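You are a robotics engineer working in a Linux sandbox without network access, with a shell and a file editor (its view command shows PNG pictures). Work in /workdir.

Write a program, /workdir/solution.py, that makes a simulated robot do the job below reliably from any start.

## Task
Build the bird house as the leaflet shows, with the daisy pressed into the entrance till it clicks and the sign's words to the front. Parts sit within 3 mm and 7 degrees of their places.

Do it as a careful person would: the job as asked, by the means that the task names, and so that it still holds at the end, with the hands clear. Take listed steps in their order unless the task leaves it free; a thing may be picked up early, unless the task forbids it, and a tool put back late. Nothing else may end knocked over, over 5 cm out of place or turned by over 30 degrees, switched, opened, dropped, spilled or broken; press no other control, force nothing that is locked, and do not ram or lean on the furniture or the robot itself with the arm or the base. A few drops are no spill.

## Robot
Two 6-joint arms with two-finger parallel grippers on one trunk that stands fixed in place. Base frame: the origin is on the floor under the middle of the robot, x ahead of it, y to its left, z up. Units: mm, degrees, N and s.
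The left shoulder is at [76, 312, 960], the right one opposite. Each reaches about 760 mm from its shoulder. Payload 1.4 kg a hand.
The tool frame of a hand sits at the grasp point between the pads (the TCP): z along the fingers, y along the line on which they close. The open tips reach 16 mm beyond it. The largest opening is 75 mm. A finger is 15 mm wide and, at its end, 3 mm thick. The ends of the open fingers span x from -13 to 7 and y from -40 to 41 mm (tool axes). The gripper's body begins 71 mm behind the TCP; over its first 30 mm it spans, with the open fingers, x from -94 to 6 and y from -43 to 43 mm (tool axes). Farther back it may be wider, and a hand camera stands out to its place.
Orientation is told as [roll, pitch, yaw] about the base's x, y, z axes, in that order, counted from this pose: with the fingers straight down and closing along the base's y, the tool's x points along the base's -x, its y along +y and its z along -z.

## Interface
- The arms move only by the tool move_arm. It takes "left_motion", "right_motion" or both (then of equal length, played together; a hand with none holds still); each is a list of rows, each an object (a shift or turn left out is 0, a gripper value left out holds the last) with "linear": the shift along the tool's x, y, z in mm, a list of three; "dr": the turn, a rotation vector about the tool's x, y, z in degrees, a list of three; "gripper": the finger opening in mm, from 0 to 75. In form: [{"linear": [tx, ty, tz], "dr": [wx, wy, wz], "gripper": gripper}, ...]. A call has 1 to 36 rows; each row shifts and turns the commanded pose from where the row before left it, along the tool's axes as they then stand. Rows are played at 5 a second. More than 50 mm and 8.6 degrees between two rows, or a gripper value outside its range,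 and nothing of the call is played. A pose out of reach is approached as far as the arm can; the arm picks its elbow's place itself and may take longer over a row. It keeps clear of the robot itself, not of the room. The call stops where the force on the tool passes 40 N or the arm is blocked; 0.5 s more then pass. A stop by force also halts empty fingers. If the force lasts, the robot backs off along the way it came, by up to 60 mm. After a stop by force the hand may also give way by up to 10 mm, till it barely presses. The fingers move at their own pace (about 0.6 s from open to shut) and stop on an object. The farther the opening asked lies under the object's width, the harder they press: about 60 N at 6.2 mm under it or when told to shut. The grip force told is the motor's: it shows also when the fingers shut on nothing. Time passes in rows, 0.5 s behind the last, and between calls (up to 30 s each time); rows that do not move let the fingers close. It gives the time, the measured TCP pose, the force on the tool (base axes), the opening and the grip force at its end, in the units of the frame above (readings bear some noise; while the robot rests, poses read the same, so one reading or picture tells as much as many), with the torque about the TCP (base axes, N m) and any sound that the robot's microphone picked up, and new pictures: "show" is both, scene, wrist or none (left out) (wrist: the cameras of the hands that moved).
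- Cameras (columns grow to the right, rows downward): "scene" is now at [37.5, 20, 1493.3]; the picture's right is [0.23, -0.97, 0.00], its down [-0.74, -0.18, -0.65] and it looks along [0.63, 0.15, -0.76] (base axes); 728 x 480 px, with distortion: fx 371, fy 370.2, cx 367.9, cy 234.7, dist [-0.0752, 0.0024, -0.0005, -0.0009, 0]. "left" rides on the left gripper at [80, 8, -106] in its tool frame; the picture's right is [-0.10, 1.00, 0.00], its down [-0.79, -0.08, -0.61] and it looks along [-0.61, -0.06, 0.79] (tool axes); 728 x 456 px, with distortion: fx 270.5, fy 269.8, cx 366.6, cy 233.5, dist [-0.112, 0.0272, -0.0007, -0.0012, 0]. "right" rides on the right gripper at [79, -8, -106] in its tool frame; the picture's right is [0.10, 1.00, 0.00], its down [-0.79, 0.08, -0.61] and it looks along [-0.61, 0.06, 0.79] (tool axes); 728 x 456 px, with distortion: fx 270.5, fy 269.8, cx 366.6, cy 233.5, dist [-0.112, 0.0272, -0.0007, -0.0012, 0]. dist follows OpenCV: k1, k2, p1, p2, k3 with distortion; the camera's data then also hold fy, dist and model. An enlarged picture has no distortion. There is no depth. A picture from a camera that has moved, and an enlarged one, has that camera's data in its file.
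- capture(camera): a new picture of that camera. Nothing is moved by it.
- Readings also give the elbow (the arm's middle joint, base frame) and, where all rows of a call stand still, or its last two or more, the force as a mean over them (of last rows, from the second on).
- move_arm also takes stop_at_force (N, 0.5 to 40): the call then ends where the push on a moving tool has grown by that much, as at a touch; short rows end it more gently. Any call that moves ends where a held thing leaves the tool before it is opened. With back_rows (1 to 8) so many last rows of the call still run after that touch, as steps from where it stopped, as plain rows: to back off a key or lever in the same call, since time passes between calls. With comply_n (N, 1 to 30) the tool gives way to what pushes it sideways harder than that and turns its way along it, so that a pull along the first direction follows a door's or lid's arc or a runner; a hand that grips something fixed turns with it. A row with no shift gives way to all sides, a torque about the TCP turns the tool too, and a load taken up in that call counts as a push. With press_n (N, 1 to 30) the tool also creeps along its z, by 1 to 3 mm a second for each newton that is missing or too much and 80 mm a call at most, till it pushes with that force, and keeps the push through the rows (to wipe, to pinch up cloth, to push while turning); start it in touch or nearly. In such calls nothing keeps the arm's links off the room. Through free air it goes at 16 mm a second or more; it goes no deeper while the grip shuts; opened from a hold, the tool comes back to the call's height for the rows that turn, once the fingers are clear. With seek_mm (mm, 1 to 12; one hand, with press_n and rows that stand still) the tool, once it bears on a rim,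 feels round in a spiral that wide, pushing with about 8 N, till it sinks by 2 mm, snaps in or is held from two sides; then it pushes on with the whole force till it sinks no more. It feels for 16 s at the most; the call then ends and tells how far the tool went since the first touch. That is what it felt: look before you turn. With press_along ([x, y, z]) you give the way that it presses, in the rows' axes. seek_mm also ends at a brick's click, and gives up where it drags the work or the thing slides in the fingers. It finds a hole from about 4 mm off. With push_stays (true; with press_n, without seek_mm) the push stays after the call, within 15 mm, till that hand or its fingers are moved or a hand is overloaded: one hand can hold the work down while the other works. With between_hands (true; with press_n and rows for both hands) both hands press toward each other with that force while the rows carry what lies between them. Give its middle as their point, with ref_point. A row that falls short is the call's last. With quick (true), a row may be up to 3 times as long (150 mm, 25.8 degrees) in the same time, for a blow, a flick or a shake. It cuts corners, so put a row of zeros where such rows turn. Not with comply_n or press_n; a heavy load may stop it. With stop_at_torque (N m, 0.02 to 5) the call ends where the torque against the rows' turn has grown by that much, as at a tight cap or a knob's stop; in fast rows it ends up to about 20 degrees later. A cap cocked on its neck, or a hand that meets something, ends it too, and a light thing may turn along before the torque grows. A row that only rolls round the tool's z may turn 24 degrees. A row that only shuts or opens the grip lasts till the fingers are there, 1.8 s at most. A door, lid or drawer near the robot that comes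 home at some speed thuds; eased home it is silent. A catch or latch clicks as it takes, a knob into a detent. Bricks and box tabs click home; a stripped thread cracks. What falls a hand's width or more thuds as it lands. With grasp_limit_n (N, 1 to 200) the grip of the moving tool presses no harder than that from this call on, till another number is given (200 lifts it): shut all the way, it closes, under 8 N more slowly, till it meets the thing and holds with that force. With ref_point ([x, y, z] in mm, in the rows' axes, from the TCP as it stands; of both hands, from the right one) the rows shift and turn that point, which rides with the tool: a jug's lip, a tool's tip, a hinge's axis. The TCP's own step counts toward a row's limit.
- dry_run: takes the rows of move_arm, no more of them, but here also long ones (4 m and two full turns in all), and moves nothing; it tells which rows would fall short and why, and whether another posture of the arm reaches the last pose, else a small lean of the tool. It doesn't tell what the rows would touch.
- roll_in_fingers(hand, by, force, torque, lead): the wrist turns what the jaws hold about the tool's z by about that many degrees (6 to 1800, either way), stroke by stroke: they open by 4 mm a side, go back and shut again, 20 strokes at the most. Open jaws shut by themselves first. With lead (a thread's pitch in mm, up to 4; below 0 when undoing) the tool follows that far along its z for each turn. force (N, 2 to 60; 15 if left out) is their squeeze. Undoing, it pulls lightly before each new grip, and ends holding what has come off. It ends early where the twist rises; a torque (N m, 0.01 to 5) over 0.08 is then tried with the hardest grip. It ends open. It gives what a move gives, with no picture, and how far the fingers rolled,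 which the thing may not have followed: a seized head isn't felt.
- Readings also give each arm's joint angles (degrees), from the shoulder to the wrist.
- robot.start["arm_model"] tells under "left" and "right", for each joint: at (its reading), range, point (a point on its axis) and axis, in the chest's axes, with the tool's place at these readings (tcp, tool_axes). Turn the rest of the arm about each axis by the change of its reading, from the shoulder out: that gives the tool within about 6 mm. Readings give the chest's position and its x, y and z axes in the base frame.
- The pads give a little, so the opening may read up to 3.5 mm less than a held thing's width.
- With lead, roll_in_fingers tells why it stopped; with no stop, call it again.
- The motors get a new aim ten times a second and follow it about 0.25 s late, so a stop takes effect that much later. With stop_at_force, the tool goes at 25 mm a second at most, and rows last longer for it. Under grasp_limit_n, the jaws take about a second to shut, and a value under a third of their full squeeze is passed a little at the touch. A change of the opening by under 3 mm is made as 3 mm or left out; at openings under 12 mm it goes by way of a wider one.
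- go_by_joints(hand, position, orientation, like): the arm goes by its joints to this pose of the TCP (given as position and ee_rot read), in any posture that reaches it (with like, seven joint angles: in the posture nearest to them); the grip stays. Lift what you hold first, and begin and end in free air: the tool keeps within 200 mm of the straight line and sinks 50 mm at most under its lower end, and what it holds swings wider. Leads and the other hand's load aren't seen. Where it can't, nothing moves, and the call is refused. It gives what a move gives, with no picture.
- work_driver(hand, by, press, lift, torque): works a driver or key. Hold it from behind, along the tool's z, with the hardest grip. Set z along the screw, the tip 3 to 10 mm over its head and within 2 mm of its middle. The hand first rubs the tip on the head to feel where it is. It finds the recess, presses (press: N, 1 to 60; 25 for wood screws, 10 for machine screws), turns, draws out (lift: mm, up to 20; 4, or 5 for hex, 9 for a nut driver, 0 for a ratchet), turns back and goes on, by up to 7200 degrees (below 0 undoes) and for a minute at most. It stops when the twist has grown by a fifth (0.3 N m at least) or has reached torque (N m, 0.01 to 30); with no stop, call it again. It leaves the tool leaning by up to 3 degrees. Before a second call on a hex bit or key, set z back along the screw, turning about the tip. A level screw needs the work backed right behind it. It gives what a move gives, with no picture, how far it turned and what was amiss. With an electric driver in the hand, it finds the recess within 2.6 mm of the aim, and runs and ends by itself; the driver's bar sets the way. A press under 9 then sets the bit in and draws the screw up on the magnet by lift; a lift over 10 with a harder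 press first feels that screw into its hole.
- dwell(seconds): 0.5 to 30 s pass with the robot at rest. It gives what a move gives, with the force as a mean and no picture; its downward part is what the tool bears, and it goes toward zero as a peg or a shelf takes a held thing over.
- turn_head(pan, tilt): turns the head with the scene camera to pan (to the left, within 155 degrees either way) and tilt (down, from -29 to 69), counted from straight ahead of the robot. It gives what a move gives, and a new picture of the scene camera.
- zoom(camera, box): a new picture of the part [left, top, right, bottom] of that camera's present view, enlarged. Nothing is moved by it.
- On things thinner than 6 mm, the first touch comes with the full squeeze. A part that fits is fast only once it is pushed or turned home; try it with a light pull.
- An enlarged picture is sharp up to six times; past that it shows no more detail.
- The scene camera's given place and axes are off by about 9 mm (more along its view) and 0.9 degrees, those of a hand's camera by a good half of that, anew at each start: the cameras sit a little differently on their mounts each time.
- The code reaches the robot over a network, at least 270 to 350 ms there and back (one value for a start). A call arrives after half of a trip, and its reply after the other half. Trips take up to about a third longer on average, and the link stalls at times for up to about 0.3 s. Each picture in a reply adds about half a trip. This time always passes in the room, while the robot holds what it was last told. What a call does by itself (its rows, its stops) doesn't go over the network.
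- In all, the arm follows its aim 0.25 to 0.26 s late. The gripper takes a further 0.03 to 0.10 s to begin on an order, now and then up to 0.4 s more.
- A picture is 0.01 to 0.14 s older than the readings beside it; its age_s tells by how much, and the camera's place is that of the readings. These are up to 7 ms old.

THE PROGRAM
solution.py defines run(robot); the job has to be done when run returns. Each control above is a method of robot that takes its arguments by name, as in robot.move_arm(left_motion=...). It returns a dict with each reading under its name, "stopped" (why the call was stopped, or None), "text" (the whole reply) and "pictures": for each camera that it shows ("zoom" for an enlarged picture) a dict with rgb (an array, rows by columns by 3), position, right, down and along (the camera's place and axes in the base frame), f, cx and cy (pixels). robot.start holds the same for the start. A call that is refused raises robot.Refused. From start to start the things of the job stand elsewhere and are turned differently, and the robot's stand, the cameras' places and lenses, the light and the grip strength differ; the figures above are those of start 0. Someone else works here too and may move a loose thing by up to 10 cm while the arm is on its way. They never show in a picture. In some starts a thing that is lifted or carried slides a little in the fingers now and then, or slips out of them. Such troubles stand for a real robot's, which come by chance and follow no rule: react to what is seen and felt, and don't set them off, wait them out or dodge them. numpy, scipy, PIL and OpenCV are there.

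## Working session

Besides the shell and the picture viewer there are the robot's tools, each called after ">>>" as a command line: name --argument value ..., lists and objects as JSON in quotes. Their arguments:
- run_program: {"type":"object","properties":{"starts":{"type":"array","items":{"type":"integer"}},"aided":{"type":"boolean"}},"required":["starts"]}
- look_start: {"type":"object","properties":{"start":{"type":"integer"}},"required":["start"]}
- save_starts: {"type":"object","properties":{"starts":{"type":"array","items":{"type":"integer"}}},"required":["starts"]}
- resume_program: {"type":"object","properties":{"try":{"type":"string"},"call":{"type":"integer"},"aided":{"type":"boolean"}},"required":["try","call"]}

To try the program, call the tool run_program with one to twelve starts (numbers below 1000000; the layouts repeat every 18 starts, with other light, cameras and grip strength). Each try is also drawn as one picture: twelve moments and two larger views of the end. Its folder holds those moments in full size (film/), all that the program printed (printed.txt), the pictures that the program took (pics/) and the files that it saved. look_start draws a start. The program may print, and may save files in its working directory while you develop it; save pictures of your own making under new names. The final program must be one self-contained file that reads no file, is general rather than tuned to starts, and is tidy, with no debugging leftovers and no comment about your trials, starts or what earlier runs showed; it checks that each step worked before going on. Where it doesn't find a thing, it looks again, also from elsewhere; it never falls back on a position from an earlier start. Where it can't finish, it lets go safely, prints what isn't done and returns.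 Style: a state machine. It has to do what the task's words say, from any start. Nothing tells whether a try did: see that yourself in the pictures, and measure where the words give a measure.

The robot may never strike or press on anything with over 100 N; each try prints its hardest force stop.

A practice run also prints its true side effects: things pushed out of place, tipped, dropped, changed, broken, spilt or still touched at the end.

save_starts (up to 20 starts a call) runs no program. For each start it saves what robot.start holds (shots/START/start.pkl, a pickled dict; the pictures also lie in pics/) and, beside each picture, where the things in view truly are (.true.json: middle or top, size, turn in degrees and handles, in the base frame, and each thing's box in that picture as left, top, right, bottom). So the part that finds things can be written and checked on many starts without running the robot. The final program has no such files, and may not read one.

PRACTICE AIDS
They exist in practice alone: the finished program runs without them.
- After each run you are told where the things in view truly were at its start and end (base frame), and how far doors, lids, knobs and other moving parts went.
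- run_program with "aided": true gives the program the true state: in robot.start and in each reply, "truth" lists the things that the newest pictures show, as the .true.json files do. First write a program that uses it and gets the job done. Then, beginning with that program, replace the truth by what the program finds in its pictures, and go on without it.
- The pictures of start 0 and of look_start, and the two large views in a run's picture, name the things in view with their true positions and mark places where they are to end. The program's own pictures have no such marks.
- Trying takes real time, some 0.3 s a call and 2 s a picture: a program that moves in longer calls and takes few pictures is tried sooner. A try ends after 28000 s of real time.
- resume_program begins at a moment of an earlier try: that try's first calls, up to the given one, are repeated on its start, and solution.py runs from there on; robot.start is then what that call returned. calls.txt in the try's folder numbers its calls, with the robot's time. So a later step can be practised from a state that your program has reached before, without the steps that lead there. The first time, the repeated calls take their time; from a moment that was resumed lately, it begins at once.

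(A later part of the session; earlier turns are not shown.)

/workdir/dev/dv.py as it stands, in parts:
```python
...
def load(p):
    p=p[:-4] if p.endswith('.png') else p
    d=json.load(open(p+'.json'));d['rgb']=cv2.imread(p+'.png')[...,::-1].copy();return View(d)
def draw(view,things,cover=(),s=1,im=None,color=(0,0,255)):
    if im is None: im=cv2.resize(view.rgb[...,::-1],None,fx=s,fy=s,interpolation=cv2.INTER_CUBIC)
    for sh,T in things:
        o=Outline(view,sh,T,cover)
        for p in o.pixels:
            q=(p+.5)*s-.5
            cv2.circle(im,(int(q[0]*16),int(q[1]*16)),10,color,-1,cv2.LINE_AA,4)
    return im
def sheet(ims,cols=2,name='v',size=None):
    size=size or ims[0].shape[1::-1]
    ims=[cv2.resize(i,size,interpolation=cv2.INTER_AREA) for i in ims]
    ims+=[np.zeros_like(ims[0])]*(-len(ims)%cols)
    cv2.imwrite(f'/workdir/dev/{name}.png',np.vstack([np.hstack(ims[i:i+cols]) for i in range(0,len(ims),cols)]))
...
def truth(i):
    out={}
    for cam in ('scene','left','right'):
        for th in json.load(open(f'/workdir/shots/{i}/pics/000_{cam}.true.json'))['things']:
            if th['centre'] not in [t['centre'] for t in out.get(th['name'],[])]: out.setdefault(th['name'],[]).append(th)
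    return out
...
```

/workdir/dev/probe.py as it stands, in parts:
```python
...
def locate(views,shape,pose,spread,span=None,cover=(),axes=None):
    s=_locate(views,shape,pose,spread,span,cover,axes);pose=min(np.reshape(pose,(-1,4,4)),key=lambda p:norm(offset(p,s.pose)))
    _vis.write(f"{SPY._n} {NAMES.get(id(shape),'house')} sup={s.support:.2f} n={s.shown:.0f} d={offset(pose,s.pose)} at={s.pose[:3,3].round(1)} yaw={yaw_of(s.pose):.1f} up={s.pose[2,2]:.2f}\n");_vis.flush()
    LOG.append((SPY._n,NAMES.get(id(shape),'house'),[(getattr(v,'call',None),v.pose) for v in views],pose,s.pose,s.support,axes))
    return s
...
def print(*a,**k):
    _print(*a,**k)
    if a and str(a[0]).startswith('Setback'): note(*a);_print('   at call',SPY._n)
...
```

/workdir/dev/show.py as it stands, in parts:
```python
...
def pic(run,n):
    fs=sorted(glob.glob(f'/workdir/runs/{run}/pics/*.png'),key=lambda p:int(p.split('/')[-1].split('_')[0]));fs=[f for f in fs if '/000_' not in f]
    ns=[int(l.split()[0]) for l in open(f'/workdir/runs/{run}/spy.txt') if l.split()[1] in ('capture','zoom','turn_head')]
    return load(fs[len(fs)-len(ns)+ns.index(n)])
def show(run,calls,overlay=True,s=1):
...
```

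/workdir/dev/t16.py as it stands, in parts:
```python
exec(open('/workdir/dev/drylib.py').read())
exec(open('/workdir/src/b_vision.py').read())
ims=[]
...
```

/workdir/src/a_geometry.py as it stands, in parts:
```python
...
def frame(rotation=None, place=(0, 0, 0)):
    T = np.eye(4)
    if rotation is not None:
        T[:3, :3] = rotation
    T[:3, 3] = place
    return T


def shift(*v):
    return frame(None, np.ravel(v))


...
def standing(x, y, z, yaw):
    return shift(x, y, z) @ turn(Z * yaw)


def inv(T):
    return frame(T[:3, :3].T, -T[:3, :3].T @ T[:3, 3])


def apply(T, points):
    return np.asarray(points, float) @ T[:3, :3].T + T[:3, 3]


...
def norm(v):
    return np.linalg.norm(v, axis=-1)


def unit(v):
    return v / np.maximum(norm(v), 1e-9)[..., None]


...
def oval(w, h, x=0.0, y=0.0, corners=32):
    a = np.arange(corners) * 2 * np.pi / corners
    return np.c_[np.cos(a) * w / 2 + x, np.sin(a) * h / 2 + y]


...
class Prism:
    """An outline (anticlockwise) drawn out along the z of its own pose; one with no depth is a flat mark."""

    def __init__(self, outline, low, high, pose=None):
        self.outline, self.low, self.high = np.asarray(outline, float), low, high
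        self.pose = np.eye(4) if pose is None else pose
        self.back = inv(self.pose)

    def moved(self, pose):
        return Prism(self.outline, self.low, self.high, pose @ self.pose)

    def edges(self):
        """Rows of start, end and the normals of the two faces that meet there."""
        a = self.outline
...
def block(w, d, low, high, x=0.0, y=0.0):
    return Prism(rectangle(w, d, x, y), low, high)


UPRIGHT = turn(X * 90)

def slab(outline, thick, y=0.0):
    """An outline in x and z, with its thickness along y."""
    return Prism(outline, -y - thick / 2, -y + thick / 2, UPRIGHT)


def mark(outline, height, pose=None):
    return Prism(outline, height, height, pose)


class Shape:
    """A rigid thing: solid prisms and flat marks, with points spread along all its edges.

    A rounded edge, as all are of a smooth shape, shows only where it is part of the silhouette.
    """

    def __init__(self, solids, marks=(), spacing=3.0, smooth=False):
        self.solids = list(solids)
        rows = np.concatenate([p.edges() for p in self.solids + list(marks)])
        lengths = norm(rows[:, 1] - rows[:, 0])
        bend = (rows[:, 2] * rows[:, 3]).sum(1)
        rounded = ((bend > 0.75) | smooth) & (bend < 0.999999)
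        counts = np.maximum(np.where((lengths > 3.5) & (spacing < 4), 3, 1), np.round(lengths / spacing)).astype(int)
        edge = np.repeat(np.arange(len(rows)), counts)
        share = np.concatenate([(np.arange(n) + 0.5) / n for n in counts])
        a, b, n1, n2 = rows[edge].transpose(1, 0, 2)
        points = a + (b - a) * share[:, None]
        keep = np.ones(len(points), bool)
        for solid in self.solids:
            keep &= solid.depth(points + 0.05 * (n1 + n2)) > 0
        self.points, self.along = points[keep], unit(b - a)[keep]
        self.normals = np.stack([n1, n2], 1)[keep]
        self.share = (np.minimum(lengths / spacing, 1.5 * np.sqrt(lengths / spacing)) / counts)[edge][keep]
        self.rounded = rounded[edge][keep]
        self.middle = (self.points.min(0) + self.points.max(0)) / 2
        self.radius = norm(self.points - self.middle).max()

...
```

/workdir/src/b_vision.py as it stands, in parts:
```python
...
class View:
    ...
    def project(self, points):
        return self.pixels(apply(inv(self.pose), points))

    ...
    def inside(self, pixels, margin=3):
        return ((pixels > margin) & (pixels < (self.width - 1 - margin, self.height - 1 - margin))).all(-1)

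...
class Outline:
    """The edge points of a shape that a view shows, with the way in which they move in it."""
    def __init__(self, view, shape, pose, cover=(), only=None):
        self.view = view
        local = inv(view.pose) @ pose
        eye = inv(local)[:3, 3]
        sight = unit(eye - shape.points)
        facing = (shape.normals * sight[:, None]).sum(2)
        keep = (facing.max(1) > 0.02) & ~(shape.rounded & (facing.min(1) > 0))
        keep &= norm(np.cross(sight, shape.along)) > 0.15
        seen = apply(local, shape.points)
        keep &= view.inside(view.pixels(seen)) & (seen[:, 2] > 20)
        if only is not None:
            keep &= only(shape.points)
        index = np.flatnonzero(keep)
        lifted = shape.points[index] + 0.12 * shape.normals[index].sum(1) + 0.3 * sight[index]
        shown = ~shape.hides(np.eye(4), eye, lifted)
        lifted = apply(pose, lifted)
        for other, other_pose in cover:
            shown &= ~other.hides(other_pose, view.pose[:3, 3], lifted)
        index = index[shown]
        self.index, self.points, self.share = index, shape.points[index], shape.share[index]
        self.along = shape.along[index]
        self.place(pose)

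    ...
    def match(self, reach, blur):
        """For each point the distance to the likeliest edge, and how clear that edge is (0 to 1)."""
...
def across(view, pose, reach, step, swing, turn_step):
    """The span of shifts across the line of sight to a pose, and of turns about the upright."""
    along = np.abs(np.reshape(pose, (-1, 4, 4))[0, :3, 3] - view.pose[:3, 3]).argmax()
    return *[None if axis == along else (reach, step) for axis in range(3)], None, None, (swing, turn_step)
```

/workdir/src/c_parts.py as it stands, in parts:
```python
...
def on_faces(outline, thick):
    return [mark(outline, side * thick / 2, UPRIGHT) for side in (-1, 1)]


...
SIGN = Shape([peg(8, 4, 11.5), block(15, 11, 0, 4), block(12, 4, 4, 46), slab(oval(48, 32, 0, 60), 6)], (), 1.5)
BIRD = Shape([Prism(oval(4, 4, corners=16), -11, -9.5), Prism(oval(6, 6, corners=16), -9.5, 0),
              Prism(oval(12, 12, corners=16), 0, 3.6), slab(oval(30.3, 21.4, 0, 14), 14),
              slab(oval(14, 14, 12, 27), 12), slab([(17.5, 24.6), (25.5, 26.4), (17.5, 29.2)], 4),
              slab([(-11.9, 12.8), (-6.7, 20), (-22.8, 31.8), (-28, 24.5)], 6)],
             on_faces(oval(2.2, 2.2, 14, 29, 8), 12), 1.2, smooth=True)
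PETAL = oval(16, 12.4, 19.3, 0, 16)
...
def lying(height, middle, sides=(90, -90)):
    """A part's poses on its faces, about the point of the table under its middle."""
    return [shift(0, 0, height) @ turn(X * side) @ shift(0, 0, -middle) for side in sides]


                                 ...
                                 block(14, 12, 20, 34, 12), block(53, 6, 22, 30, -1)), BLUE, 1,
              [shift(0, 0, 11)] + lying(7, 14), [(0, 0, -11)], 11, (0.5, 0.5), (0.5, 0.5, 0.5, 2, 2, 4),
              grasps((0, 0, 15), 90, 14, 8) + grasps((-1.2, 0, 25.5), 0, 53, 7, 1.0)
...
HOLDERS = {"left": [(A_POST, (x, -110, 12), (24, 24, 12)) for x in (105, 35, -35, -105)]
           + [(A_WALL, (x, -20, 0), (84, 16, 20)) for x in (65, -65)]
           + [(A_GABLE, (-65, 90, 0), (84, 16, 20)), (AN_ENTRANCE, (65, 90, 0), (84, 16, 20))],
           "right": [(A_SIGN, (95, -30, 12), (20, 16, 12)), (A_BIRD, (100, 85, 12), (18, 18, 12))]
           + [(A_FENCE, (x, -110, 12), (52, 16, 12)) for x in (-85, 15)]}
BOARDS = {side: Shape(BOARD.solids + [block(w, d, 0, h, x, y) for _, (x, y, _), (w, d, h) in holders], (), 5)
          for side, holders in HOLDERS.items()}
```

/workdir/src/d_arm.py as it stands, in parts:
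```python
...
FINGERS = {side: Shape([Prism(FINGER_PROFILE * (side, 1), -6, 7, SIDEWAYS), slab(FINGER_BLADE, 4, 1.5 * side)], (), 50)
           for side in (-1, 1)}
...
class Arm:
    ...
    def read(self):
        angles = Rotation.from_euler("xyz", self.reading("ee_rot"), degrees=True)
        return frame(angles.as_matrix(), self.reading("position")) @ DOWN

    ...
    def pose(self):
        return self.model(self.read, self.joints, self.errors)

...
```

```bash
cd /workdir && export OMP_NUM_THREADS=1 && grep -h bird runs/024_start0/vision.txt | head -30 | cut -c1-170; echo; grep -h bird runs/024_start2/vision.txt | head -60 | cut -c1-170; python dev/show.py 024_start0 634 637 642 19
```

```text
19 bird sup=0.47 n=132 d=[ 0.55  0.6   0.04  0.05 -0.03  2.47] at=[ 593.6 -332.7  768. ] yaw=-86.3 up=1.00
22 bird sup=0.48 n=123 d=[ 2.15 -0.69 -0.66  1.25  0.77  2.82] at=[ 594.9 -332.8  766.3] yaw=-87.2 up=1.00
635 bird sup=0.36 n=105 d=[-2.58  1.97 -0.13 -0.03 -0.48  1.06] at=[ 594.9 -330.6  762.6] yaw=-85.9 up=1.00
638 bird sup=0.39 n=109 d=[-2.48  1.52 -0.03  0.18 -0.52  0.62] at=[ 594.9 -330.7  763.1] yaw=-86.2 up=1.00
642 bird sup=0.46 n=132 d=[ 1.33 -0.34  0.03  0.04 -0.09  2.54] at=[ 593.  -332.6  768. ] yaw=-86.2 up=1.00
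643 bird sup=0.45 n=123 d=[ 1.13  1.63 -0.35  1.23  0.77  2.9 ] at=[ 594.3 -332.6  766.7] yaw=-87.1 up=1.00
644 bird sup=0.28 n=153 d=[-4.18 -0.7   1.04 -0.21 -0.    4.43] at=[754.4 113.  762. ] yaw=-160.6 up=1.00
645 bird sup=0.19 n=163 d=[-3.63 -1.3  -3.71 -0.24 -0.33 -0.02] at=[791.3 123.4 758.3] yaw=135.3 up=-0.00
646 bird sup=0.48 n=148 d=[ 1.15 -2.36  0.1   0.01 -0.09 -0.66] at=[797.3  71.1 761.1] yaw=-15.7 up=1.00

19 bird sup=0.37 n=118 d=[-0.85  3.14 -0.05 -0.04 -0.05 -0.34] at=[ 612.5 -305.8  767.9] yaw=-2.9 up=1.00
22 bird sup=0.77 n=86 d=[ 1.32 -2.05 -1.18  0.03 -0.47  6.23] at=[ 679.6 -318.4  759.8] yaw=-23.8 up=1.00
748 bird sup=0.72 n=133 d=[-8.14  7.21 -1.27 -1.71  0.03 -0.2 ] at=[ 675.1 -308.5  758.5] yaw=-24.0 up=1.00
760 bird sup=0.47 n=150 d=[-0.37  0.2   1.19  0.96 -0.16 -0.27] at=[ 614.3 -308.5  826.3] yaw=-47.9 up=1.00
760 bird sup=0.69 n=161 d=[ 0.95  0.09 -3.29  0.07 -1.3   1.03] at=[ 610.8 -304.8  829.5] yaw=-46.6 up=1.00
767 bird sup=0.73 n=179 d=[-0.04  0.04 -0.11 -0.24  0.19 -0.15] at=[ 615.  -310.7  831.2] yaw=-47.8 up=1.00
767 bird sup=0.73 n=175 d=[ 0.02  0.04 -0.12 -0.24  0.18 -0.15] at=[ 615.1 -310.8  831.1] yaw=-47.8 up=1.00
771 bird sup=0.72 n=197 d=[-0.07 -0.03  0.09 -0.3  -0.2  -0.44] at=[ 610.1 -299.9  789.8] yaw=-47.4 up=1.00
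771 bird sup=0.73 n=207 d=[ 1.18 -0.11  0.45 -0.46 -4.44 -0.59] at=[ 608.8 -298.5  790.3] yaw=-47.6 up=0.99
775 bird sup=0.67 n=188 d=[-0.55  0.02 -0.44 -0.07  1.03 -0.6 ] at=[ 608.7 -299.5  780. ] yaw=-47.2 up=1.00
775 bird sup=0.65 n=220 d=[ 0.65 -0.11  0.61 -0.45 -2.99 -0.76] at=[ 607.4 -298.2  781.3] yaw=-47.4 up=0.99
779 bird sup=0.69 n=209 d=[-0.49  0.   -0.3  -0.13  0.78 -0.64] at=[ 606.7 -297.7  780.9] yaw=-47.0 up=1.00
779 bird sup=0.64 n=207 d=[-0.94 -0.17  1.33 -0.62 -0.84 -0.99] at=[ 604.3 -295.3  783.1] yaw=-47.5 up=0.98
785 bird sup=0.66 n=205 d=[-0.42 -0.01 -0.21 -0.16  0.54 -0.66] at=[ 608.8 -295.3  781.2] yaw=-47.1 up=1.00
785 bird sup=0.64 n=194 d=[ 0.38 -0.11  0.36 -0.77 -1.51 -0.53] at=[ 607.2 -293.7  782. ] yaw=-47.2 up=0.98
790 bird sup=0.68 n=201 d=[-0.15  0.03  0.21 -0.18 -0.37 -0.61] at=[ 606.2 -297.5  779.6] yaw=-47.4 up=1.00
790 bird sup=0.68 n=204 d=[-0.17  0.02  0.03 -0.16 -0.03 -0.69] at=[ 606.2 -297.5  779.4] yaw=-47.5 up=1.00
795 bird sup=0.69 n=196 d=[-0.16 -0.01  0.15 -0.3  -0.25 -0.58] at=[ 607.7 -297.6  778.6] yaw=-47.8 up=1.00
795 bird sup=0.68 n=194 d=[-0.14  0.    0.13 -0.28 -0.22 -0.58] at=[ 607.7 -297.6  778.5] yaw=-47.8 up=1.00
800 bird sup=0.72 n=213 d=[ 0.45 -0.03 -0.24 -0.24  0.28 -0.83] at=[ 606.6 -299.3  777.2] yaw=-47.8 up=1.00
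800 bird sup=0.62 n=218 d=[-1.17 -0.13  1.57 -0.85 -1.01 -0.75] at=[ 603.6 -296.1  779.7] yaw=-47.9 up=0.98
805 bird sup=0.69 n=209 d=[-0.11 -0.    0.15 -0.2  -0.29 -0.76] at=[ 606.4 -298.9  776.9] yaw=-47.6 up=1.00
805 bird sup=0.64 n=81 d=[-1.91 -0.15 -0.8   0.32  4.89  0.57] at=[ 612.4 -305.4  775.1] yaw=-54.8 up=0.96
809 bird sup=0.69 n=180 d=[-0.18  0.03  0.13 -0.2  -0.22 -0.62] at=[ 609.9 -297.3  782.8] yaw=-47.4 up=1.00
809 bird sup=0.69 n=202 d=[ 0.77 -0.08  0.69 -0.3  -3.71 -0.92] at=[ 608.4 -295.8  783.5] yaw=-47.8 up=0.99
814 bird sup=0.70 n=208 d=[ 0.11  0.01 -0.3  -0.16  0.53 -0.82] at=[ 608.3 -296.8  777.6] yaw=-47.5 up=1.00
814 bird sup=0.60 n=214 d=[-0.76 -0.14  1.31 -0.82 -0.21 -0.91] at=[ 605.6 -294.1  779.7] yaw=-47.8 up=0.98
819 bird sup=0.71 n=203 d=[-0.18  0.03  0.14 -0.18 -0.25 -0.74] at=[ 607.5 -297.8  778.3] yaw=-47.4 up=1.00
819 bird sup=0.65 n=215 d=[-0.78 -0.13  1.16 -0.67 -0.9  -0.99] at=[ 605.  -295.3  779.8] yaw=-47.9 up=0.98
824 bird sup=0.68 n=204 d=[-0.05 -0.01  0.21 -0.21 -0.44 -0.78] at=[ 608.5 -297.3  780.3] yaw=-47.4 up=1.00
824 bird sup=0.68 n=218 d=[ 0.69 -0.13  0.51 -0.5  -1.72 -1.02] at=[ 606.8 -295.6  780.8] yaw=-47.8 up=0.98
829 bird sup=0.69 n=205 d=[-0.39 -0.02 -0.26 -0.21  0.69 -0.87] at=[ 607.7 -297.3  778.4] yaw=-47.6 up=1.00
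829 bird sup=0.70 n=207 d=[-0.38 -0.02 -0.31 -0.21  0.77 -0.87] at=[ 607.7 -297.3  778.4] yaw=-47.6 up=1.00
834 bird sup=0.68 n=206 d=[-0.16 -0.04 -0.27 -0.23  0.57 -0.87] at=[ 609.3 -298.2  780.4] yaw=-47.5 up=1.00
834 bird sup=0.65 n=188 d=[-0.83 -0.1   1.25 -1.08 -0.97 -0.47] at=[ 606.8 -295.5  782.4] yaw=-47.2 up=0.98
839 bird sup=0.68 n=204 d=[-0.12 -0.01  0.01 -0.26 -0.02 -0.74] at=[ 607.9 -298.   779.2] yaw=-47.5 up=1.00
839 bird sup=0.66 n=194 d=[ 0.97 -0.11  0.49 -0.76 -2.62 -0.71] at=[ 606.4 -296.5  779.8] yaw=-47.7 up=0.99
844 bird sup=0.70 n=202 d=[-0.07  0.03  0.16 -0.17 -0.32 -0.76] at=[ 606.9 -297.1  779. ] yaw=-47.5 up=1.00
844 bird sup=0.63 n=193 d=[-0.81 -0.13  1.33 -0.56 -0.93 -1.14] at=[ 604.4 -294.5  780.7] yaw=-48.2 up=0.98
849 bird sup=0.69 n=208 d=[ 0.05  0.01 -0.3  -0.17  0.57 -0.84] at=[ 607.8 -297.6  777.9] yaw=-47.6 up=1.00
849 bird sup=0.63 n=188 d=[ 1.58 -0.22 -0.18 -0.48 -3.65 -1.43] at=[ 604.3 -294.1  778.8] yaw=-48.6 up=0.93
854 bird sup=0.69 n=198 d=[-0.08  0.01  0.21 -0.17 -0.39 -0.78] at=[ 608.  -299.5  778.3] yaw=-47.7 up=1.00
854 bird sup=0.64 n=216 d=[-0.93 -0.13  1.25 -0.68 -1.03 -0.95] at=[ 605.3 -296.7  779.9] yaw=-48.1 up=0.98
859 bird sup=0.69 n=212 d=[-0.63  0.03 -0.42 -0.15  1.05 -0.79] at=[ 608.  -297.4  780.5] yaw=-47.7 up=1.00
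859 bird sup=0.66 n=218 d=[ 0.84 -0.1   0.39 -0.4  -1.74 -1.01] at=[ 606.9 -296.2  781.5] yaw=-48.2 up=0.98
864 bird sup=0.71 n=203 d=[-0.06 -0.01  0.12 -0.27 -0.25 -0.81] at=[ 609.9 -297.3  779.9] yaw=-47.6 up=1.00
864 bird sup=0.66 n=213 d=[ 0.8  -0.16  0.38 -0.67 -2.2  -1.08] at=[ 608.3 -295.7  780.4] yaw=-48.0 up=0.99
868 bird sup=0.70 n=204 d=[-0.05  0.    0.12 -0.19 -0.24 -0.78] at=[ 606.8 -296.3  779.9] yaw=-47.5 up=1.00
868 bird sup=0.69 n=204 d=[-0.14  0.01  0.16 -0.19 -0.28 -0.75] at=[ 606.7 -296.3  779.9] yaw=-47.4 up=1.00
877 bird sup=0.72 n=179 d=[-0.04  0.04  0.07 -0.31 -0.18 -0.49] at=[ 614.1 -312.3  826.7] yaw=-47.4 up=1.00
877 bird sup=0.80 n=181 d=[ 1.71 -0.05  0.36 -0.5  -5.95 -0.64] at=[ 613.1 -311.3  827. ] yaw=-47.5 up=0.99
881 bird sup=0.73 n=202 d=[-0.03 -0.02  0.02  0.1  -0.86 -0.19] at=[ 612.4 -298.3  790.1] yaw=-47.2 up=1.00
881 bird sup=0.73 n=201 d=[ 1.05  0.04 -0.19  0.17 -6.06 -0.03] at=[ 613.1 -299.1  789.9] yaw=-47.0 up=1.00
885 bird sup=0.72 n=191 d=[-0.1  -0.02  0.01 -0.16 -0.72 -0.02] at=[ 609.4 -299.4  780.3] yaw=-46.9 up=1.00
885 bird sup=0.66 n=204 d=[ 0.83 -0.25 -0.36 -0.38 -2.41 -0.81] at=[ 607.7 -297.9  780.1] yaw=-47.6 up=0.98
891 bird sup=0.71 n=191 d=[ 0.01 -0.05  0.   -0.1  -0.82 -0.18] at=[ 607.5 -298.9  780.4] yaw=-47.1 up=1.00
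891 bird sup=0.63 n=180 d=[ 0.52 -0.04 -1.21 -0.07 -3.85 -0.12] at=[ 607.9 -299.2  779.2] yaw=-47.0 up=1.00
896 bird sup=0.74 n=189 d=[ 0.1  -0.03 -0.04 -0.07 -1.19 -0.11] at=[ 607.6 -295.8  779.7] yaw=-47.6 up=1.00
896 bird sup=0.62 n=187 d=[-0.45 -0.13  2.55 -0.61 -2.77 -0.23] at=[ 605.4 -293.5  782.7] yaw=-47.8 up=0.98
901 bird sup=0.72 n=190 d=[ 0.   -0.08  0.01 -0.19 -1.13 -0.16] at=[ 607.5 -297.7  778.1] yaw=-47.6 up=1.00
```

View /workdir/dev/v.png

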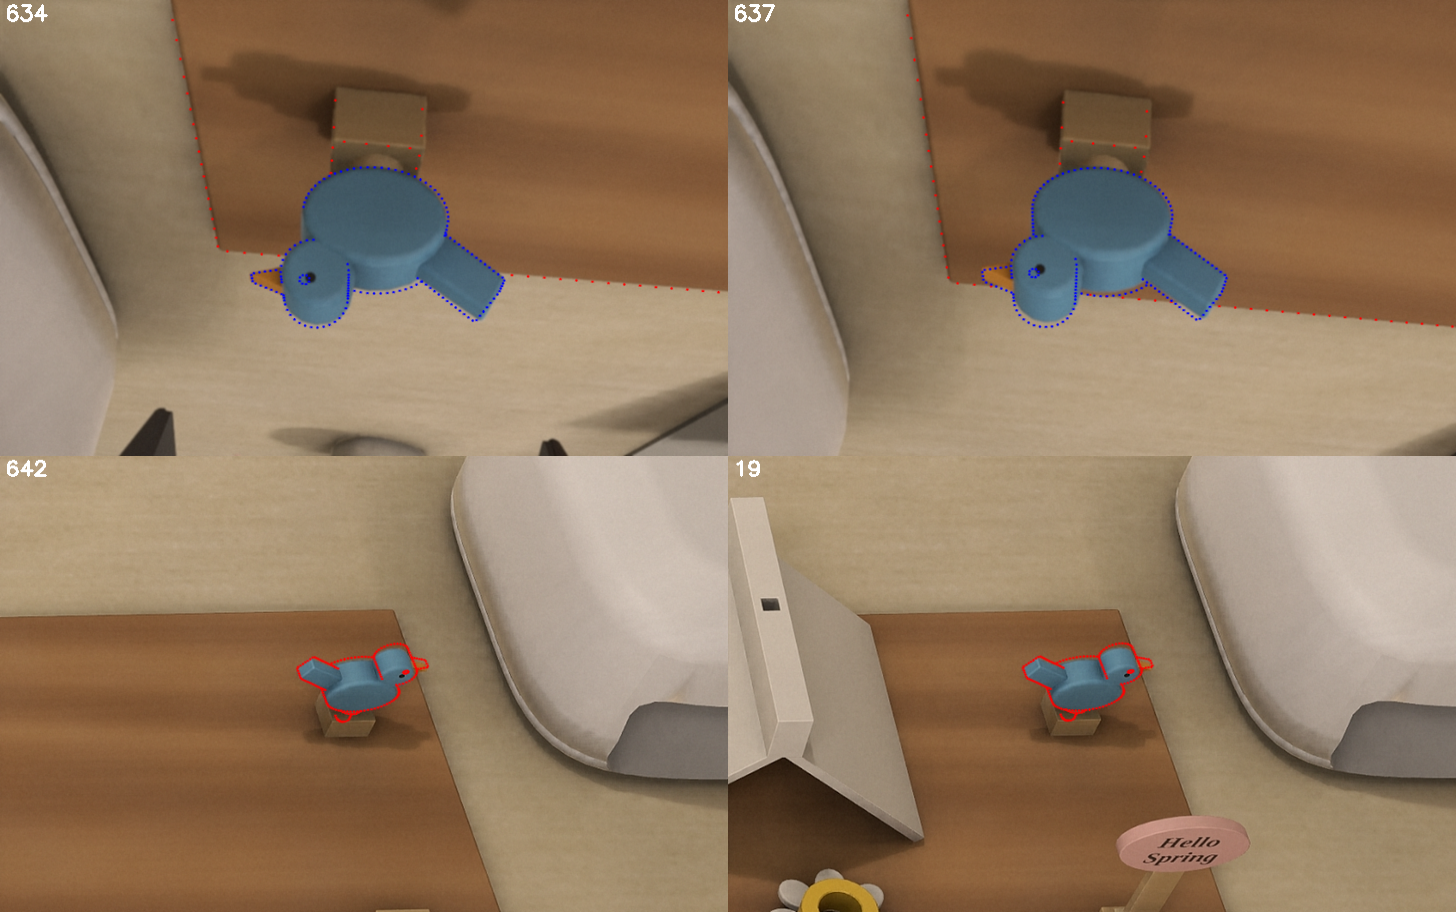

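```bash
cd /workdir && python - <<'E'
import re
p='src/a_geometry.py';s=open(p).read()
s=s.replace('''    """An outline (anticlockwise) drawn out along the z of its own pose; one with no depth is a flat mark."""

    def __init__(self, outline, low, high, pose=None):
        self.outline, self.low, self.high = np.asarray(outline, float), low, high
''','''    """An outline (anticlockwise) drawn out along the z of its own pose; one with no depth is a flat mark."""

    def __init__(self, outline, low, high, pose=None, fillet=0.0):
        self.outline, self.low, self.high, self.fillet = np.asarray(outline, float), low, high, fillet
''')
s=s.replace("return Prism(self.outline, self.low, self.high, pose @ self.pose)","return Prism(self.outline, self.low, self.high, pose @ self.pose, self.fillet)")
s=s.replace('''def slab(outline, thick, y=0.0):
    """An outline in x and z, with its thickness along y."""
    return Prism(outline, -y - thick / 2, -y + thick / 2, UPRIGHT)''','''def slab(outline, thick, y=0.0, fillet=0.0):
    """An outline in x and z, with its thickness along y."""
    return Prism(outline, -y - thick / 2, -y + thick / 2, UPRIGHT, fillet)''')
s=s.replace('''    A rounded edge, as all are of a smooth shape, shows only where it is part of the silhouette.
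    """

    def __init__(self, solids, marks=(), spacing=3.0, smooth=False):
        self.solids = list(solids)
        rows = np.concatenate([p.edges() for p in self.solids + list(marks)])
        lengths = norm(rows[:, 1] - rows[:, 0])
        bend = (rows[:, 2] * rows[:, 3]).sum(1)
        rounded = ((bend > 0.75) | smooth) & (bend < 0.999999)
''','''    A blunt or filleted edge shows only where it is part of the silhouette.
    """

    def __init__(self, solids, marks=(), spacing=3.0):
        self.solids, self.marks = list(solids), list(marks)
        rows = np.concatenate([p.edges() for p in self.solids + self.marks])
        fillet = np.concatenate([np.full(len(p.edges()), p.fillet) for p in self.solids + self.marks])
        lengths = norm(rows[:, 1] - rows[:, 0])
        bend = (rows[:, 2] * rows[:, 3]).sum(1)
        rounded = ((bend > 0.75) | (fillet > 0)) & (bend < 0.999999)
''')
s=s.replace('''        self.rounded = rounded[edge][keep]
''','''        self.rounded, self.fillet = rounded[edge][keep], fillet[edge][keep, None]
        self.cores = self.points - self.fillet * ((n1 + n2) / (1 + bend[edge, None]))[keep]
''')
open(p,'w').write(s)
p='src/b_vision.py';s=open(p).read()
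s=s.replace('''        keep &= norm(np.cross(sight, shape.along)) > 0.15
''','''        rim = np.cross(sight, shape.along)
        keep &= norm(rim) > 0.15
''')
s=s.replace('''        self.index, self.points, self.share = index, shape.points[index], shape.share[index]
        self.along = shape.along[index]
''','''        rim = unit(rim) * np.sign((rim * shape.normals.sum(1)).sum(1, keepdims=True))
        self.points = (shape.cores + shape.fillet * rim)[index]
        self.share, self.along = shape.share[index], shape.along[index]
''')
open(p,'w').write(s)
p='src/c_parts.py';s=open(p).read()
s=s.replace("1.2, smooth=True)","1.2)")
open(p,'w').write(s)
E
grep -n "\.index" src/*.py dev/dv.py dev/show.py dev/probe.py | head
cat > dev/t17.py <<'E'
exec(open('/workdir/dev/show.py').read().split("if __"+"name")[0])
def get(run,calls,name):
    L=pickle.load(open(f'runs/{run}/log.pkl','rb'));out=[]
    for c in calls:
        e=[e for e in L if e[1]==name and any(n==c for n,_ in e[2])][0];v=pic(run,c);v.pose=[p for n,p in e[2] if n==c][0];out.append([v,e[4],[],e[6]])
    return out
def bird(bw,bh,bz,bt,bf,hd,hx,hz,ht,hf,kx,kz,k0,k1,kt,tx,tz,ta,tw,tl,tt,tf,cw,ch,pw,pl,ex,ez,ed):
    tail=apply(standing(tx,tz,0,ta),[(0,-tw/2,0),(0,tw/2,0),(-tl,tw/2,0),(-tl,-tw/2,0)])[:,:2]
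    bird.tail=tail
    return Shape([Prism(oval(pw-2,pw-2,corners=16),-pl,1.5-pl),Prism(oval(pw,pw,corners=16),1.5-pl,0),Prism(oval(cw,cw,corners=16),0,ch,None,.3),slab(oval(bw,bh,0,bz),bt,0,bf),slab(oval(hd,hd,hx,hz),ht,0,hf),slab([(17.5,k0),(kx,kz),(17.5,k1)],kt,0,.3),slab(tail,tt,0,tf)],on_faces(oval(ed,ed,ex,ez,8),ht),1.2)
par=dict(bw=30,bh=21.4,bz=14,bt=14,bf=1.5,hd=14,hx=12,hz=27,ht=12,hf=1.5,kx=25.5,kz=26.4,k0=24.6,k1=29.2,kt=4,tx=-9.3,tz=16.4,ta=-36,tw=8.8,tl=20,tt=6,tf=.8,cw=12,ch=3.6,pw=6,pl=11,ex=13,ez=28.5,ed=2.4)
vs=get('021_start0',(63,65),'bird')+get('024_start0',(634,637,642),'bird')
for e in vs: e[2]=[(Shape([block(18,18,-12,0)]),e[1])]
vs+=get('024_start2',(22,747),'bird')
more=get('022_start0',(59,68,70,72),'bird')+get('024_start2',(760,785,829),'bird')
for e in more:
    hand=e[3] if e[3] is not None else e[0].pose@inv(frame(np.array([[0.10,1,0],[-.79,.08,-.61],[-.61,.06,.79]]).T,(79,-8,-106)))
    e[2]=[(FINGERS[sd],hand@shift(0,sd*6.5,0)) for sd in(-1,1)]
vs+=more
sh=bird(**par)
for e in vs:
    s=locate([e[0]],sh,e[1],(5,5,5,3,3,3),across(e[0],e[1],6,.5,6,2),e[2]);e[1]=s.pose
    s=locate([e[0]],sh,e[1],(5,5,5,3,3,3),across(e[0],e[1],3,.3,4,2),e[2]);e[1]=s.pose;print(round(s.support,2),end=' ')
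def sc(par):
    sh=bird(**par);r=[locate([e[0]],sh,e[1],(2,2,2,1,1,1),None,e[2]) for e in vs];return sum(x.support for x in r),r
best,r=sc(par);print(best)
for st in (.6,.3,.15):
    for k in par:
        for d in (-st,st):
            while True:
                q=dict(par);q[k]=round(q[k]+d*(3 if k=='ta' else 1),2)
                if q[k]<=0 and k[1]=='f': break
                b,rr=sc(q)
                if b>best+.015:
                    best,par,r=b,q,rr
                    for e,x in zip(vs,r): e[1]=x.pose
                else: break
    print(best,par,[round(float(x.support),2) for x in r],flush=True)
ims=[]
for e in vs:
    v=e[0];v.rgb=np.uint8(255*(v.rgb/255)**.6);im=draw(v,[(bird(**par),e[1])],e[2],s=1.5);c=(v.project(apply(e[1],[BIRD.middle]))[0]*1.5).astype(int).clip(200,(892,484))
    ims.append(im[c[1]-200:c[1]+200,c[0]-200:c[0]+200])
print(bird.tail)
sheet(ims,4)
E
OMP_NUM_THREADS=1 python dev/t17.py
```

```text
dev/show.py:7:    return load(fs[len(fs)-len(ns)+ns.index(n)])
0.71 0.59 0.67 0.7 0.83 0.89 0.78 0.76 0.71 0.56 0.56 0.82 0.73 0.78 10.033150446664896
10.531411055580428 {'bw': 30, 'bh': 21.4, 'bz': 14, 'bt': 14, 'bf': 1.5, 'hd': 13.4, 'hx': 11.4, 'hz': 27, 'ht': 12, 'hf': 1.5, 'kx': 25.5, 'kz': 26.4, 'k0': 24.0, 'k1': 29.2, 'kt': 4, 'tx': -9.9, 'tz': 16.4, 'ta': -36, 'tw': 8.8, 'tl': 19.4, 'tt': 6, 'tf': 0.8, 'cw': 12, 'ch': 3.6, 'pw': 6, 'pl': 11.6, 'ex': 13, 'ez': 28.5, 'ed': 2.4} [0.75, 0.66, 0.69, 0.72, 0.91, 0.94, 0.8, 0.79, 0.73, 0.54, 0.6, 0.72, 0.84, 0.84]
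10.882637828606475 {'bw': 30, 'bh': 21.4, 'bz': 14, 'bt': 14, 'bf': 1.8, 'hd': 13.7, 'hx': 11.4, 'hz': 26.7, 'ht': 12.3, 'hf': 1.2, 'kx': 25.5, 'kz': 26.4, 'k0': 24.0, 'k1': 29.2, 'kt': 4, 'tx': -9.9, 'tz': 16.4, 'ta': -35.1, 'tw': 8.8, 'tl': 19.4, 'tt': 6, 'tf': 0.8, 'cw': 12, 'ch': 3.6, 'pw': 6, 'pl': 11.6, 'ex': 13, 'ez': 28.5, 'ed': 2.4} [0.73, 0.64, 0.76, 0.8, 0.96, 0.96, 0.76, 0.89, 0.72, 0.57, 0.6, 0.83, 0.84, 0.82]
11.420957739899174 {'bw': 30, 'bh': 22.0, 'bz': 13.85, 'bt': 14, 'bf': 1.95, 'hd': 13.85, 'hx': 11.4, 'hz': 26.7, 'ht': 12.15, 'hf': 1.2, 'kx': 25.5, 'kz': 26.4, 'k0': 24.0, 'k1': 29.2, 'kt': 4, 'tx': -9.9, 'tz': 16.4, 'ta': -35.1, 'tw': 8.8, 'tl': 19.4, 'tt': 6, 'tf': 0.8, 'cw': 12, 'ch': 3.6, 'pw': 6, 'pl': 11.45, 'ex': 12.85, 'ez': 28.5, 'ed': 2.4} [0.86, 0.69, 0.79, 0.79, 0.95, 0.95, 0.83, 0.9, 0.69, 0.68, 0.64, 0.88, 0.88, 0.87]
[[-12.43  12.8 ]
 [ -7.37  20.  ]
 [-23.24  31.15]
 [-28.3   23.96]]
```

View /workdir/dev/v.png

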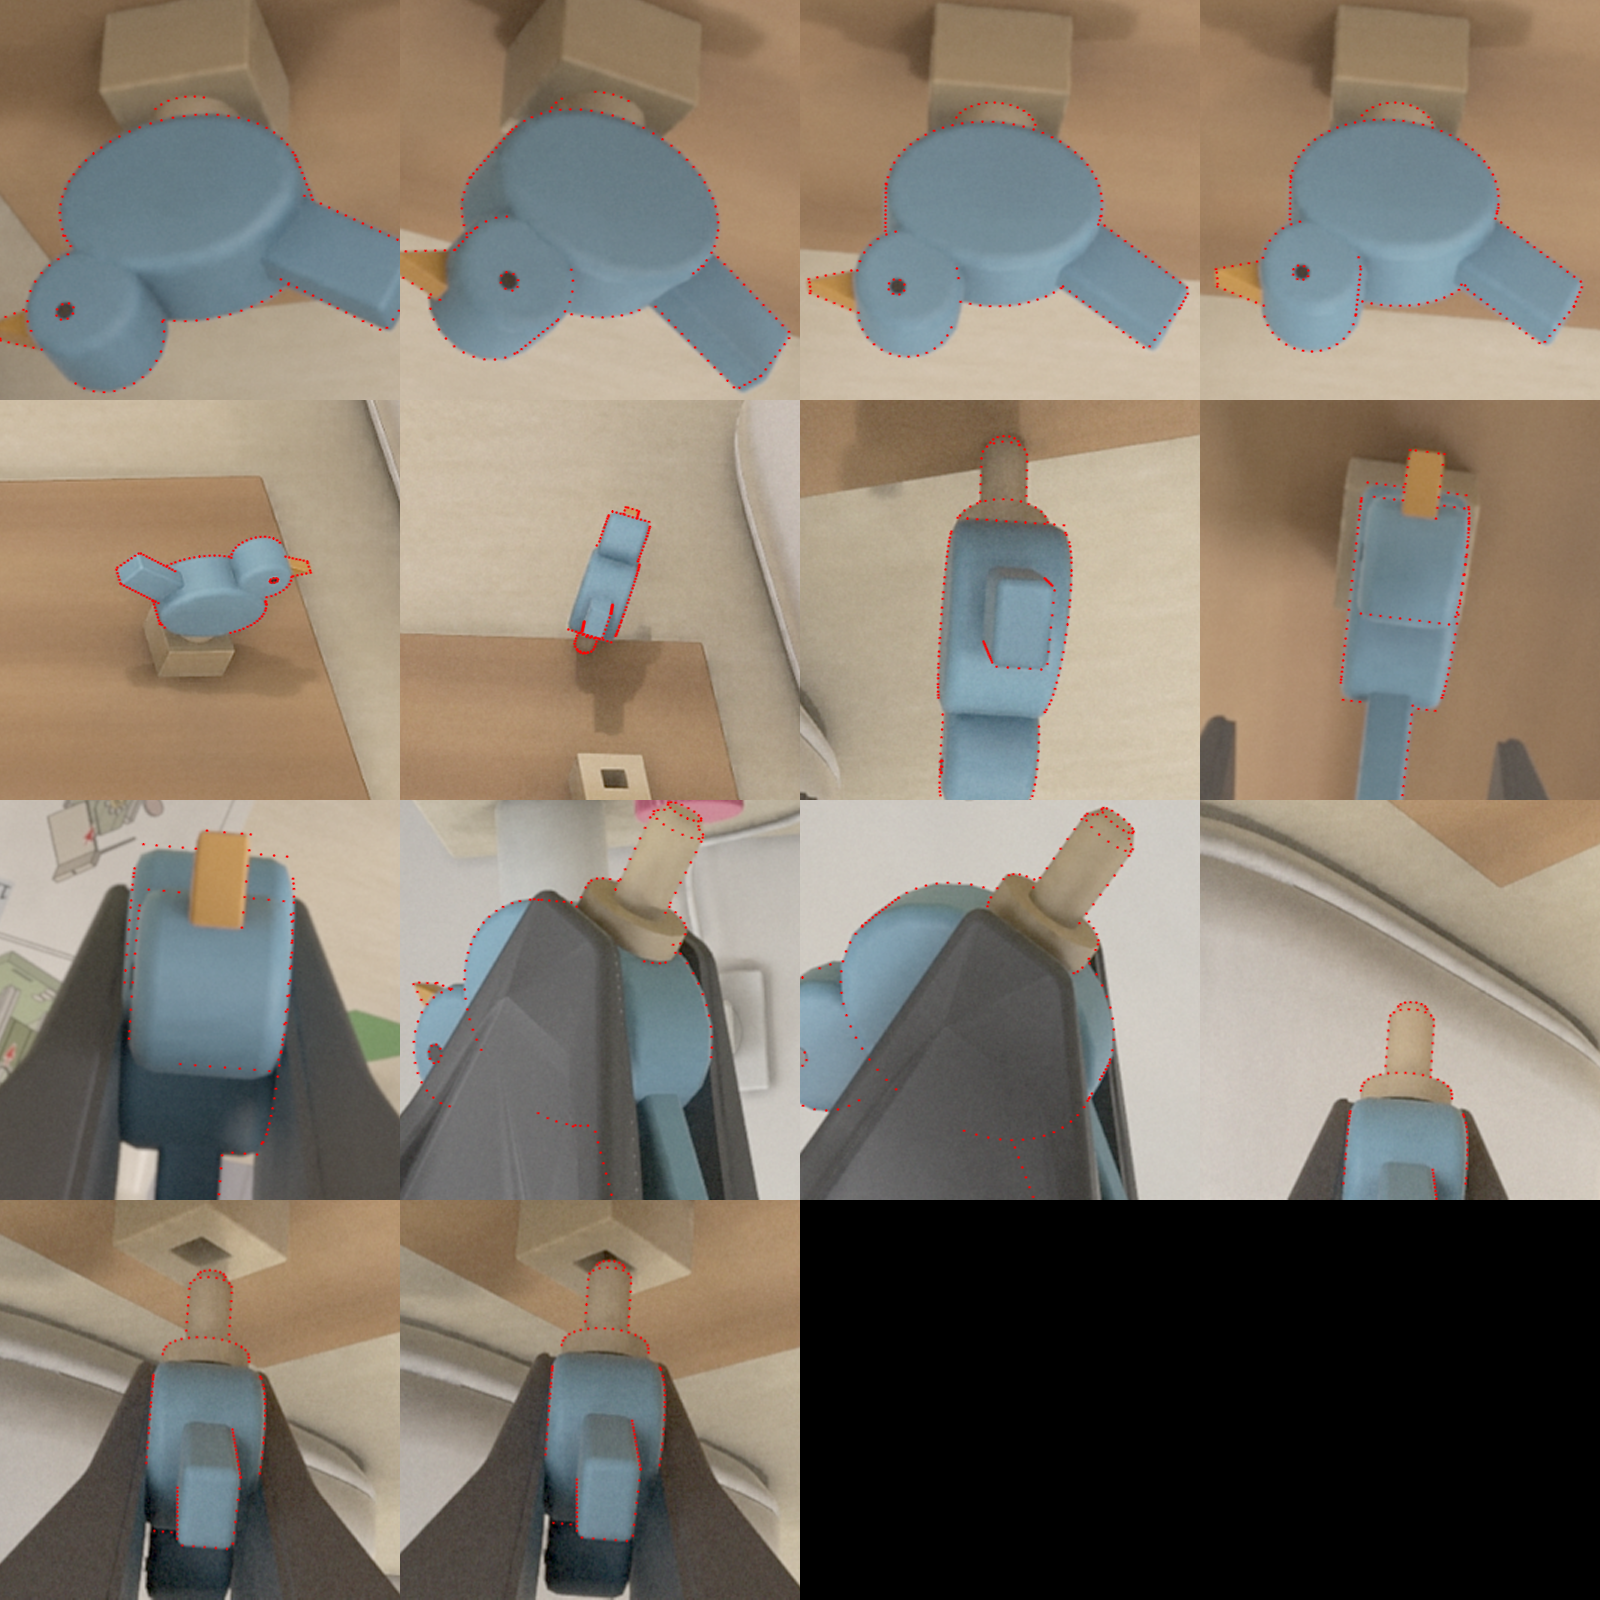

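```bash
cd /workdir && python - <<'E'
p='src/c_parts.py';s=open(p).read()
a=s.index("BIRD = Shape(");b=s.index("PETAL =")
s=s[:a]+'''BIRD = Shape([Prism(oval(4, 4, corners=16), -11.3, -9.8), Prism(oval(6, 6, corners=16), -9.8, 0),
              Prism(oval(12, 12, corners=16), 0, 3.6, fillet=0.3), slab(oval(30, 22, 0, 14), 14, fillet=2),
              slab(oval(14, 14, 11.4, 26.8), 12, fillet=1.2),
              slab([(17.5, 24.1), (25.5, 26.5), (17.5, 29.3)], 4, fillet=0.3),
              slab([(-12.4, 12.9), (-7.4, 20.1), (-23.2, 31.3), (-28.3, 24.1)], 6, fillet=0.8)],
             on_faces(oval(2.4, 2.4, 12.9, 28.6, 8), 12), 1.2)
'''+s[b:]
s=s.replace("[shift(0, 0, 11)] + lying(7, 14), [(0, 0, -11)], 11,","[shift(0, 0, 11.3)] + lying(7, 14), [(0, 0, -11.3)], 11.3,")
open(p,'w').write(s)
E
python - <<'E'
exec(open('/workdir/dev/dv.py').read())
for i in (0,2):
    t=truth(i)
    for k,v in t.items():
        print(k,[(x['centre'],x.get('size'),x.get('yaw',x.get('turn'))) for x in v][:2])
    break
E
grep -h " right sup\| left sup" runs/024_start*/vision.txt | awk '{print $2,$3,$4}' | sort | awk '{a[$1" "substr($2,5,3)]++} END{for(k in a) print k,a[k]}' | sort
```

```text
lawn plate [([487.0, 36.0, 758.0], [200.0, 160.0, 16.0], -91.0)]
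corner post [([377.0, 444.0, 812.0], [20.0, 20.0, 111.0], -96.0), ([370.0, 374.0, 812.0], [20.0, 20.0, 111.0], -96.0)]
side wall [([462.0, 395.0, 806.0], [71.0, 100.0, 4.0], -96.0), ([449.0, 265.0, 806.0], [71.0, 100.0, 4.0], -96.0)]
plain gable [([572.0, 384.0, 833.0], [71.0, 154.0, 4.0], -96.0)]
entrance gable [([558.0, 254.0, 833.0], [71.0, 154.0, 4.0], -96.0)]
pitched roof [([573.0, -189.0, 802.0], [139.0, 122.0, 92.0], -89.0)]
picket fence [([382.0, -154.0, 782.0], [64.0, 5.0, 51.0], -89.0), ([385.0, -254.0, 782.0], [64.0, 5.0, 51.0], -89.0)]
garden sign [([467.0, -332.0, 800.0], [48.0, 11.0, 88.0], -89.0)]
wooden bird [([582.0, -333.0, 779.0], [53.0, 14.0, 45.0], -89.0)]
daisy ring [([467.0, -214.0, 768.0], [54.0, 54.0, 24.0], -94.0)]
art brush [([340.0, -540.0, 755.0], [225.0, 9.0, 10.0], -90.0)]
left 0.2 1
left 0.4 3
left 0.5 4
left 0.6 13
left 0.7 37
left 0.8 96
right 0.2 5
right 0.3 16
right 0.4 5
right 0.5 10
right 0.6 13
right 0.7 78
right 0.8 73
```

```bash
cd /workdir && python - <<'E'
p='src/c_parts.py';s=open(p).read()
s=s.replace("oval(4, 4, corners=16), -11.3, -9.8), Prism(oval(6, 6, corners=16), -9.8, 0)","oval(4, 4, corners=16), -11.5, -10), Prism(oval(6, 6, corners=16), -10, 0)")
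s=s.replace("oval(30, 22, 0, 14), 14, fillet=2","oval(30, 22, 0, 13.9), 14, fillet=2").replace("oval(14, 14, 11.4, 26.8)","oval(14, 14, 11.4, 26.7)")
s=s.replace("[shift(0, 0, 11.3)] + lying(7, 14), [(0, 0, -11.3)], 11.3,","[shift(0, 0, 11.5)] + lying(7, 14), [(0, 0, -11.5)], 11.5,")
open(p,'w').write(s)
E
cat > dev/t18.py <<'E'
# fit the holders' sizes and places
exec(open('/workdir/dev/show.py').read().split("if __"+"name")[0])
side=sys.argv[1]
data=[]
for run in ('024_start0','024_start1','024_start2','024_start3'):
    L=pickle.load(open(f'runs/{run}/log.pkl','rb'))
    es=[e for e in L if e[1]==side and e[5]>.66 and len(e[2])==2]
    last=-99
    for e in es:
        if e[0]-last<25: continue
        last=e[0];vs=[]
        for n,p in e[2]:
            v=pic(run,n);v.pose=p;vs.append(v)
        data.append([vs,e[4],run,e[0]])
print(len(data))
out=[]
for kind,(x,y,z),(w,d,h) in HOLDERS[side]:
    rows=[]
    for vs,T,run,n in data:
        edge=locate(vs,BOARDS[side],T,(3,3,3,.7,.7,1))
        T=edge.pose
        v=max(vs,key=lambda v:v.focal[0]*v.inside(v.project(apply(T,[(x,y,h)])),25)[0])
        if not v.inside(v.project(apply(T,[(x,y,h)])),25)[0]: continue
        scale=v.focal[0]/norm(apply(T,(x,y,h))-v.pose[:3,3])
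        if scale<2.2: continue
        def sc(p):
            sh=Shape([block(p[2],p[3],0,p[4],p[0],p[1])],(),1.5)
            o=Outline(v,sh,T)
            if not len(o.points): return 0
            g,c=o.match(3,.8);return (o.share*c*np.exp(-(g/1.0)**2)).sum()/o.share.sum()
        best=max(((sc(p),p) for p in [np.array([x+a,y+b,w+c,d+c,h]) for a in np.arange(-2,2.1,.5) for b in np.arange(-2,2.1,.5) for c in (0,1)]),key=lambda t:t[0])
        for st in (.3,.15):
            for _ in range(2):
                for k in range(5):
                    for s in (-st,st):
                        p=best[1].copy();p[k]+=s;b=sc(p)
                        if b>best[0]: best=b,p
        if best[0]>.4: rows.append(np.r_[best[1]-(x,y,w,d,h),best[0],scale])
    if rows: print(kind.name,(x,y,w,d,h),len(rows),np.median(rows,0),np.std(rows,0)[:5])
E
export OMP_NUM_THREADS=1; python dev/t18.py right > /tmp/a0 2>&1 & python dev/t18.py left > /tmp/a1 2>&1; wait; cat /tmp/a0 /tmp/a1
```

```text
15
bird (100, 85, 18, 18, 12) 7 [0.   0.15 0.15 0.3  0.   0.51 4.49] [0.28 0.22 0.5  0.4  0.05]
fence (-85, -110, 52, 16, 12) 2 [-0.35  0.33  0.35  0.72  0.    0.56  3.48] [0.65 0.33 0.5  0.72 0.  ]
fence (15, -110, 52, 16, 12) 1 [-2.    0.    0.15  0.15  0.    0.44  3.76] [0. 0. 0. 0. 0.]
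18
post (105, -110, 24, 24, 12) 5 [ 0.35  0.    1.15  0.85 -0.15  0.62  2.35] [0.36 0.17 0.11 0.24 0.34]
post (35, -110, 24, 24, 12) 5 [-0.15  0.3   1.    1.    0.    0.7   2.47] [0.35 0.2  0.11 0.16 0.31]
post (-35, -110, 24, 24, 12) 5 [ 0.15  0.3   1.15  1.   -0.15  0.71  2.38] [0.35 0.17 0.07 0.11 0.15]
post (-105, -110, 24, 24, 12) 3 [-0.15  0.2   1.15  1.    0.15  0.74  2.49] [0.08 0.14 0.   0.12 0.12]
side wall (65, -20, 84, 16, 20) 1 [ 0.65  0.15  0.7   1.15 -0.15  0.64  2.42] [0. 0. 0. 0. 0.]
```

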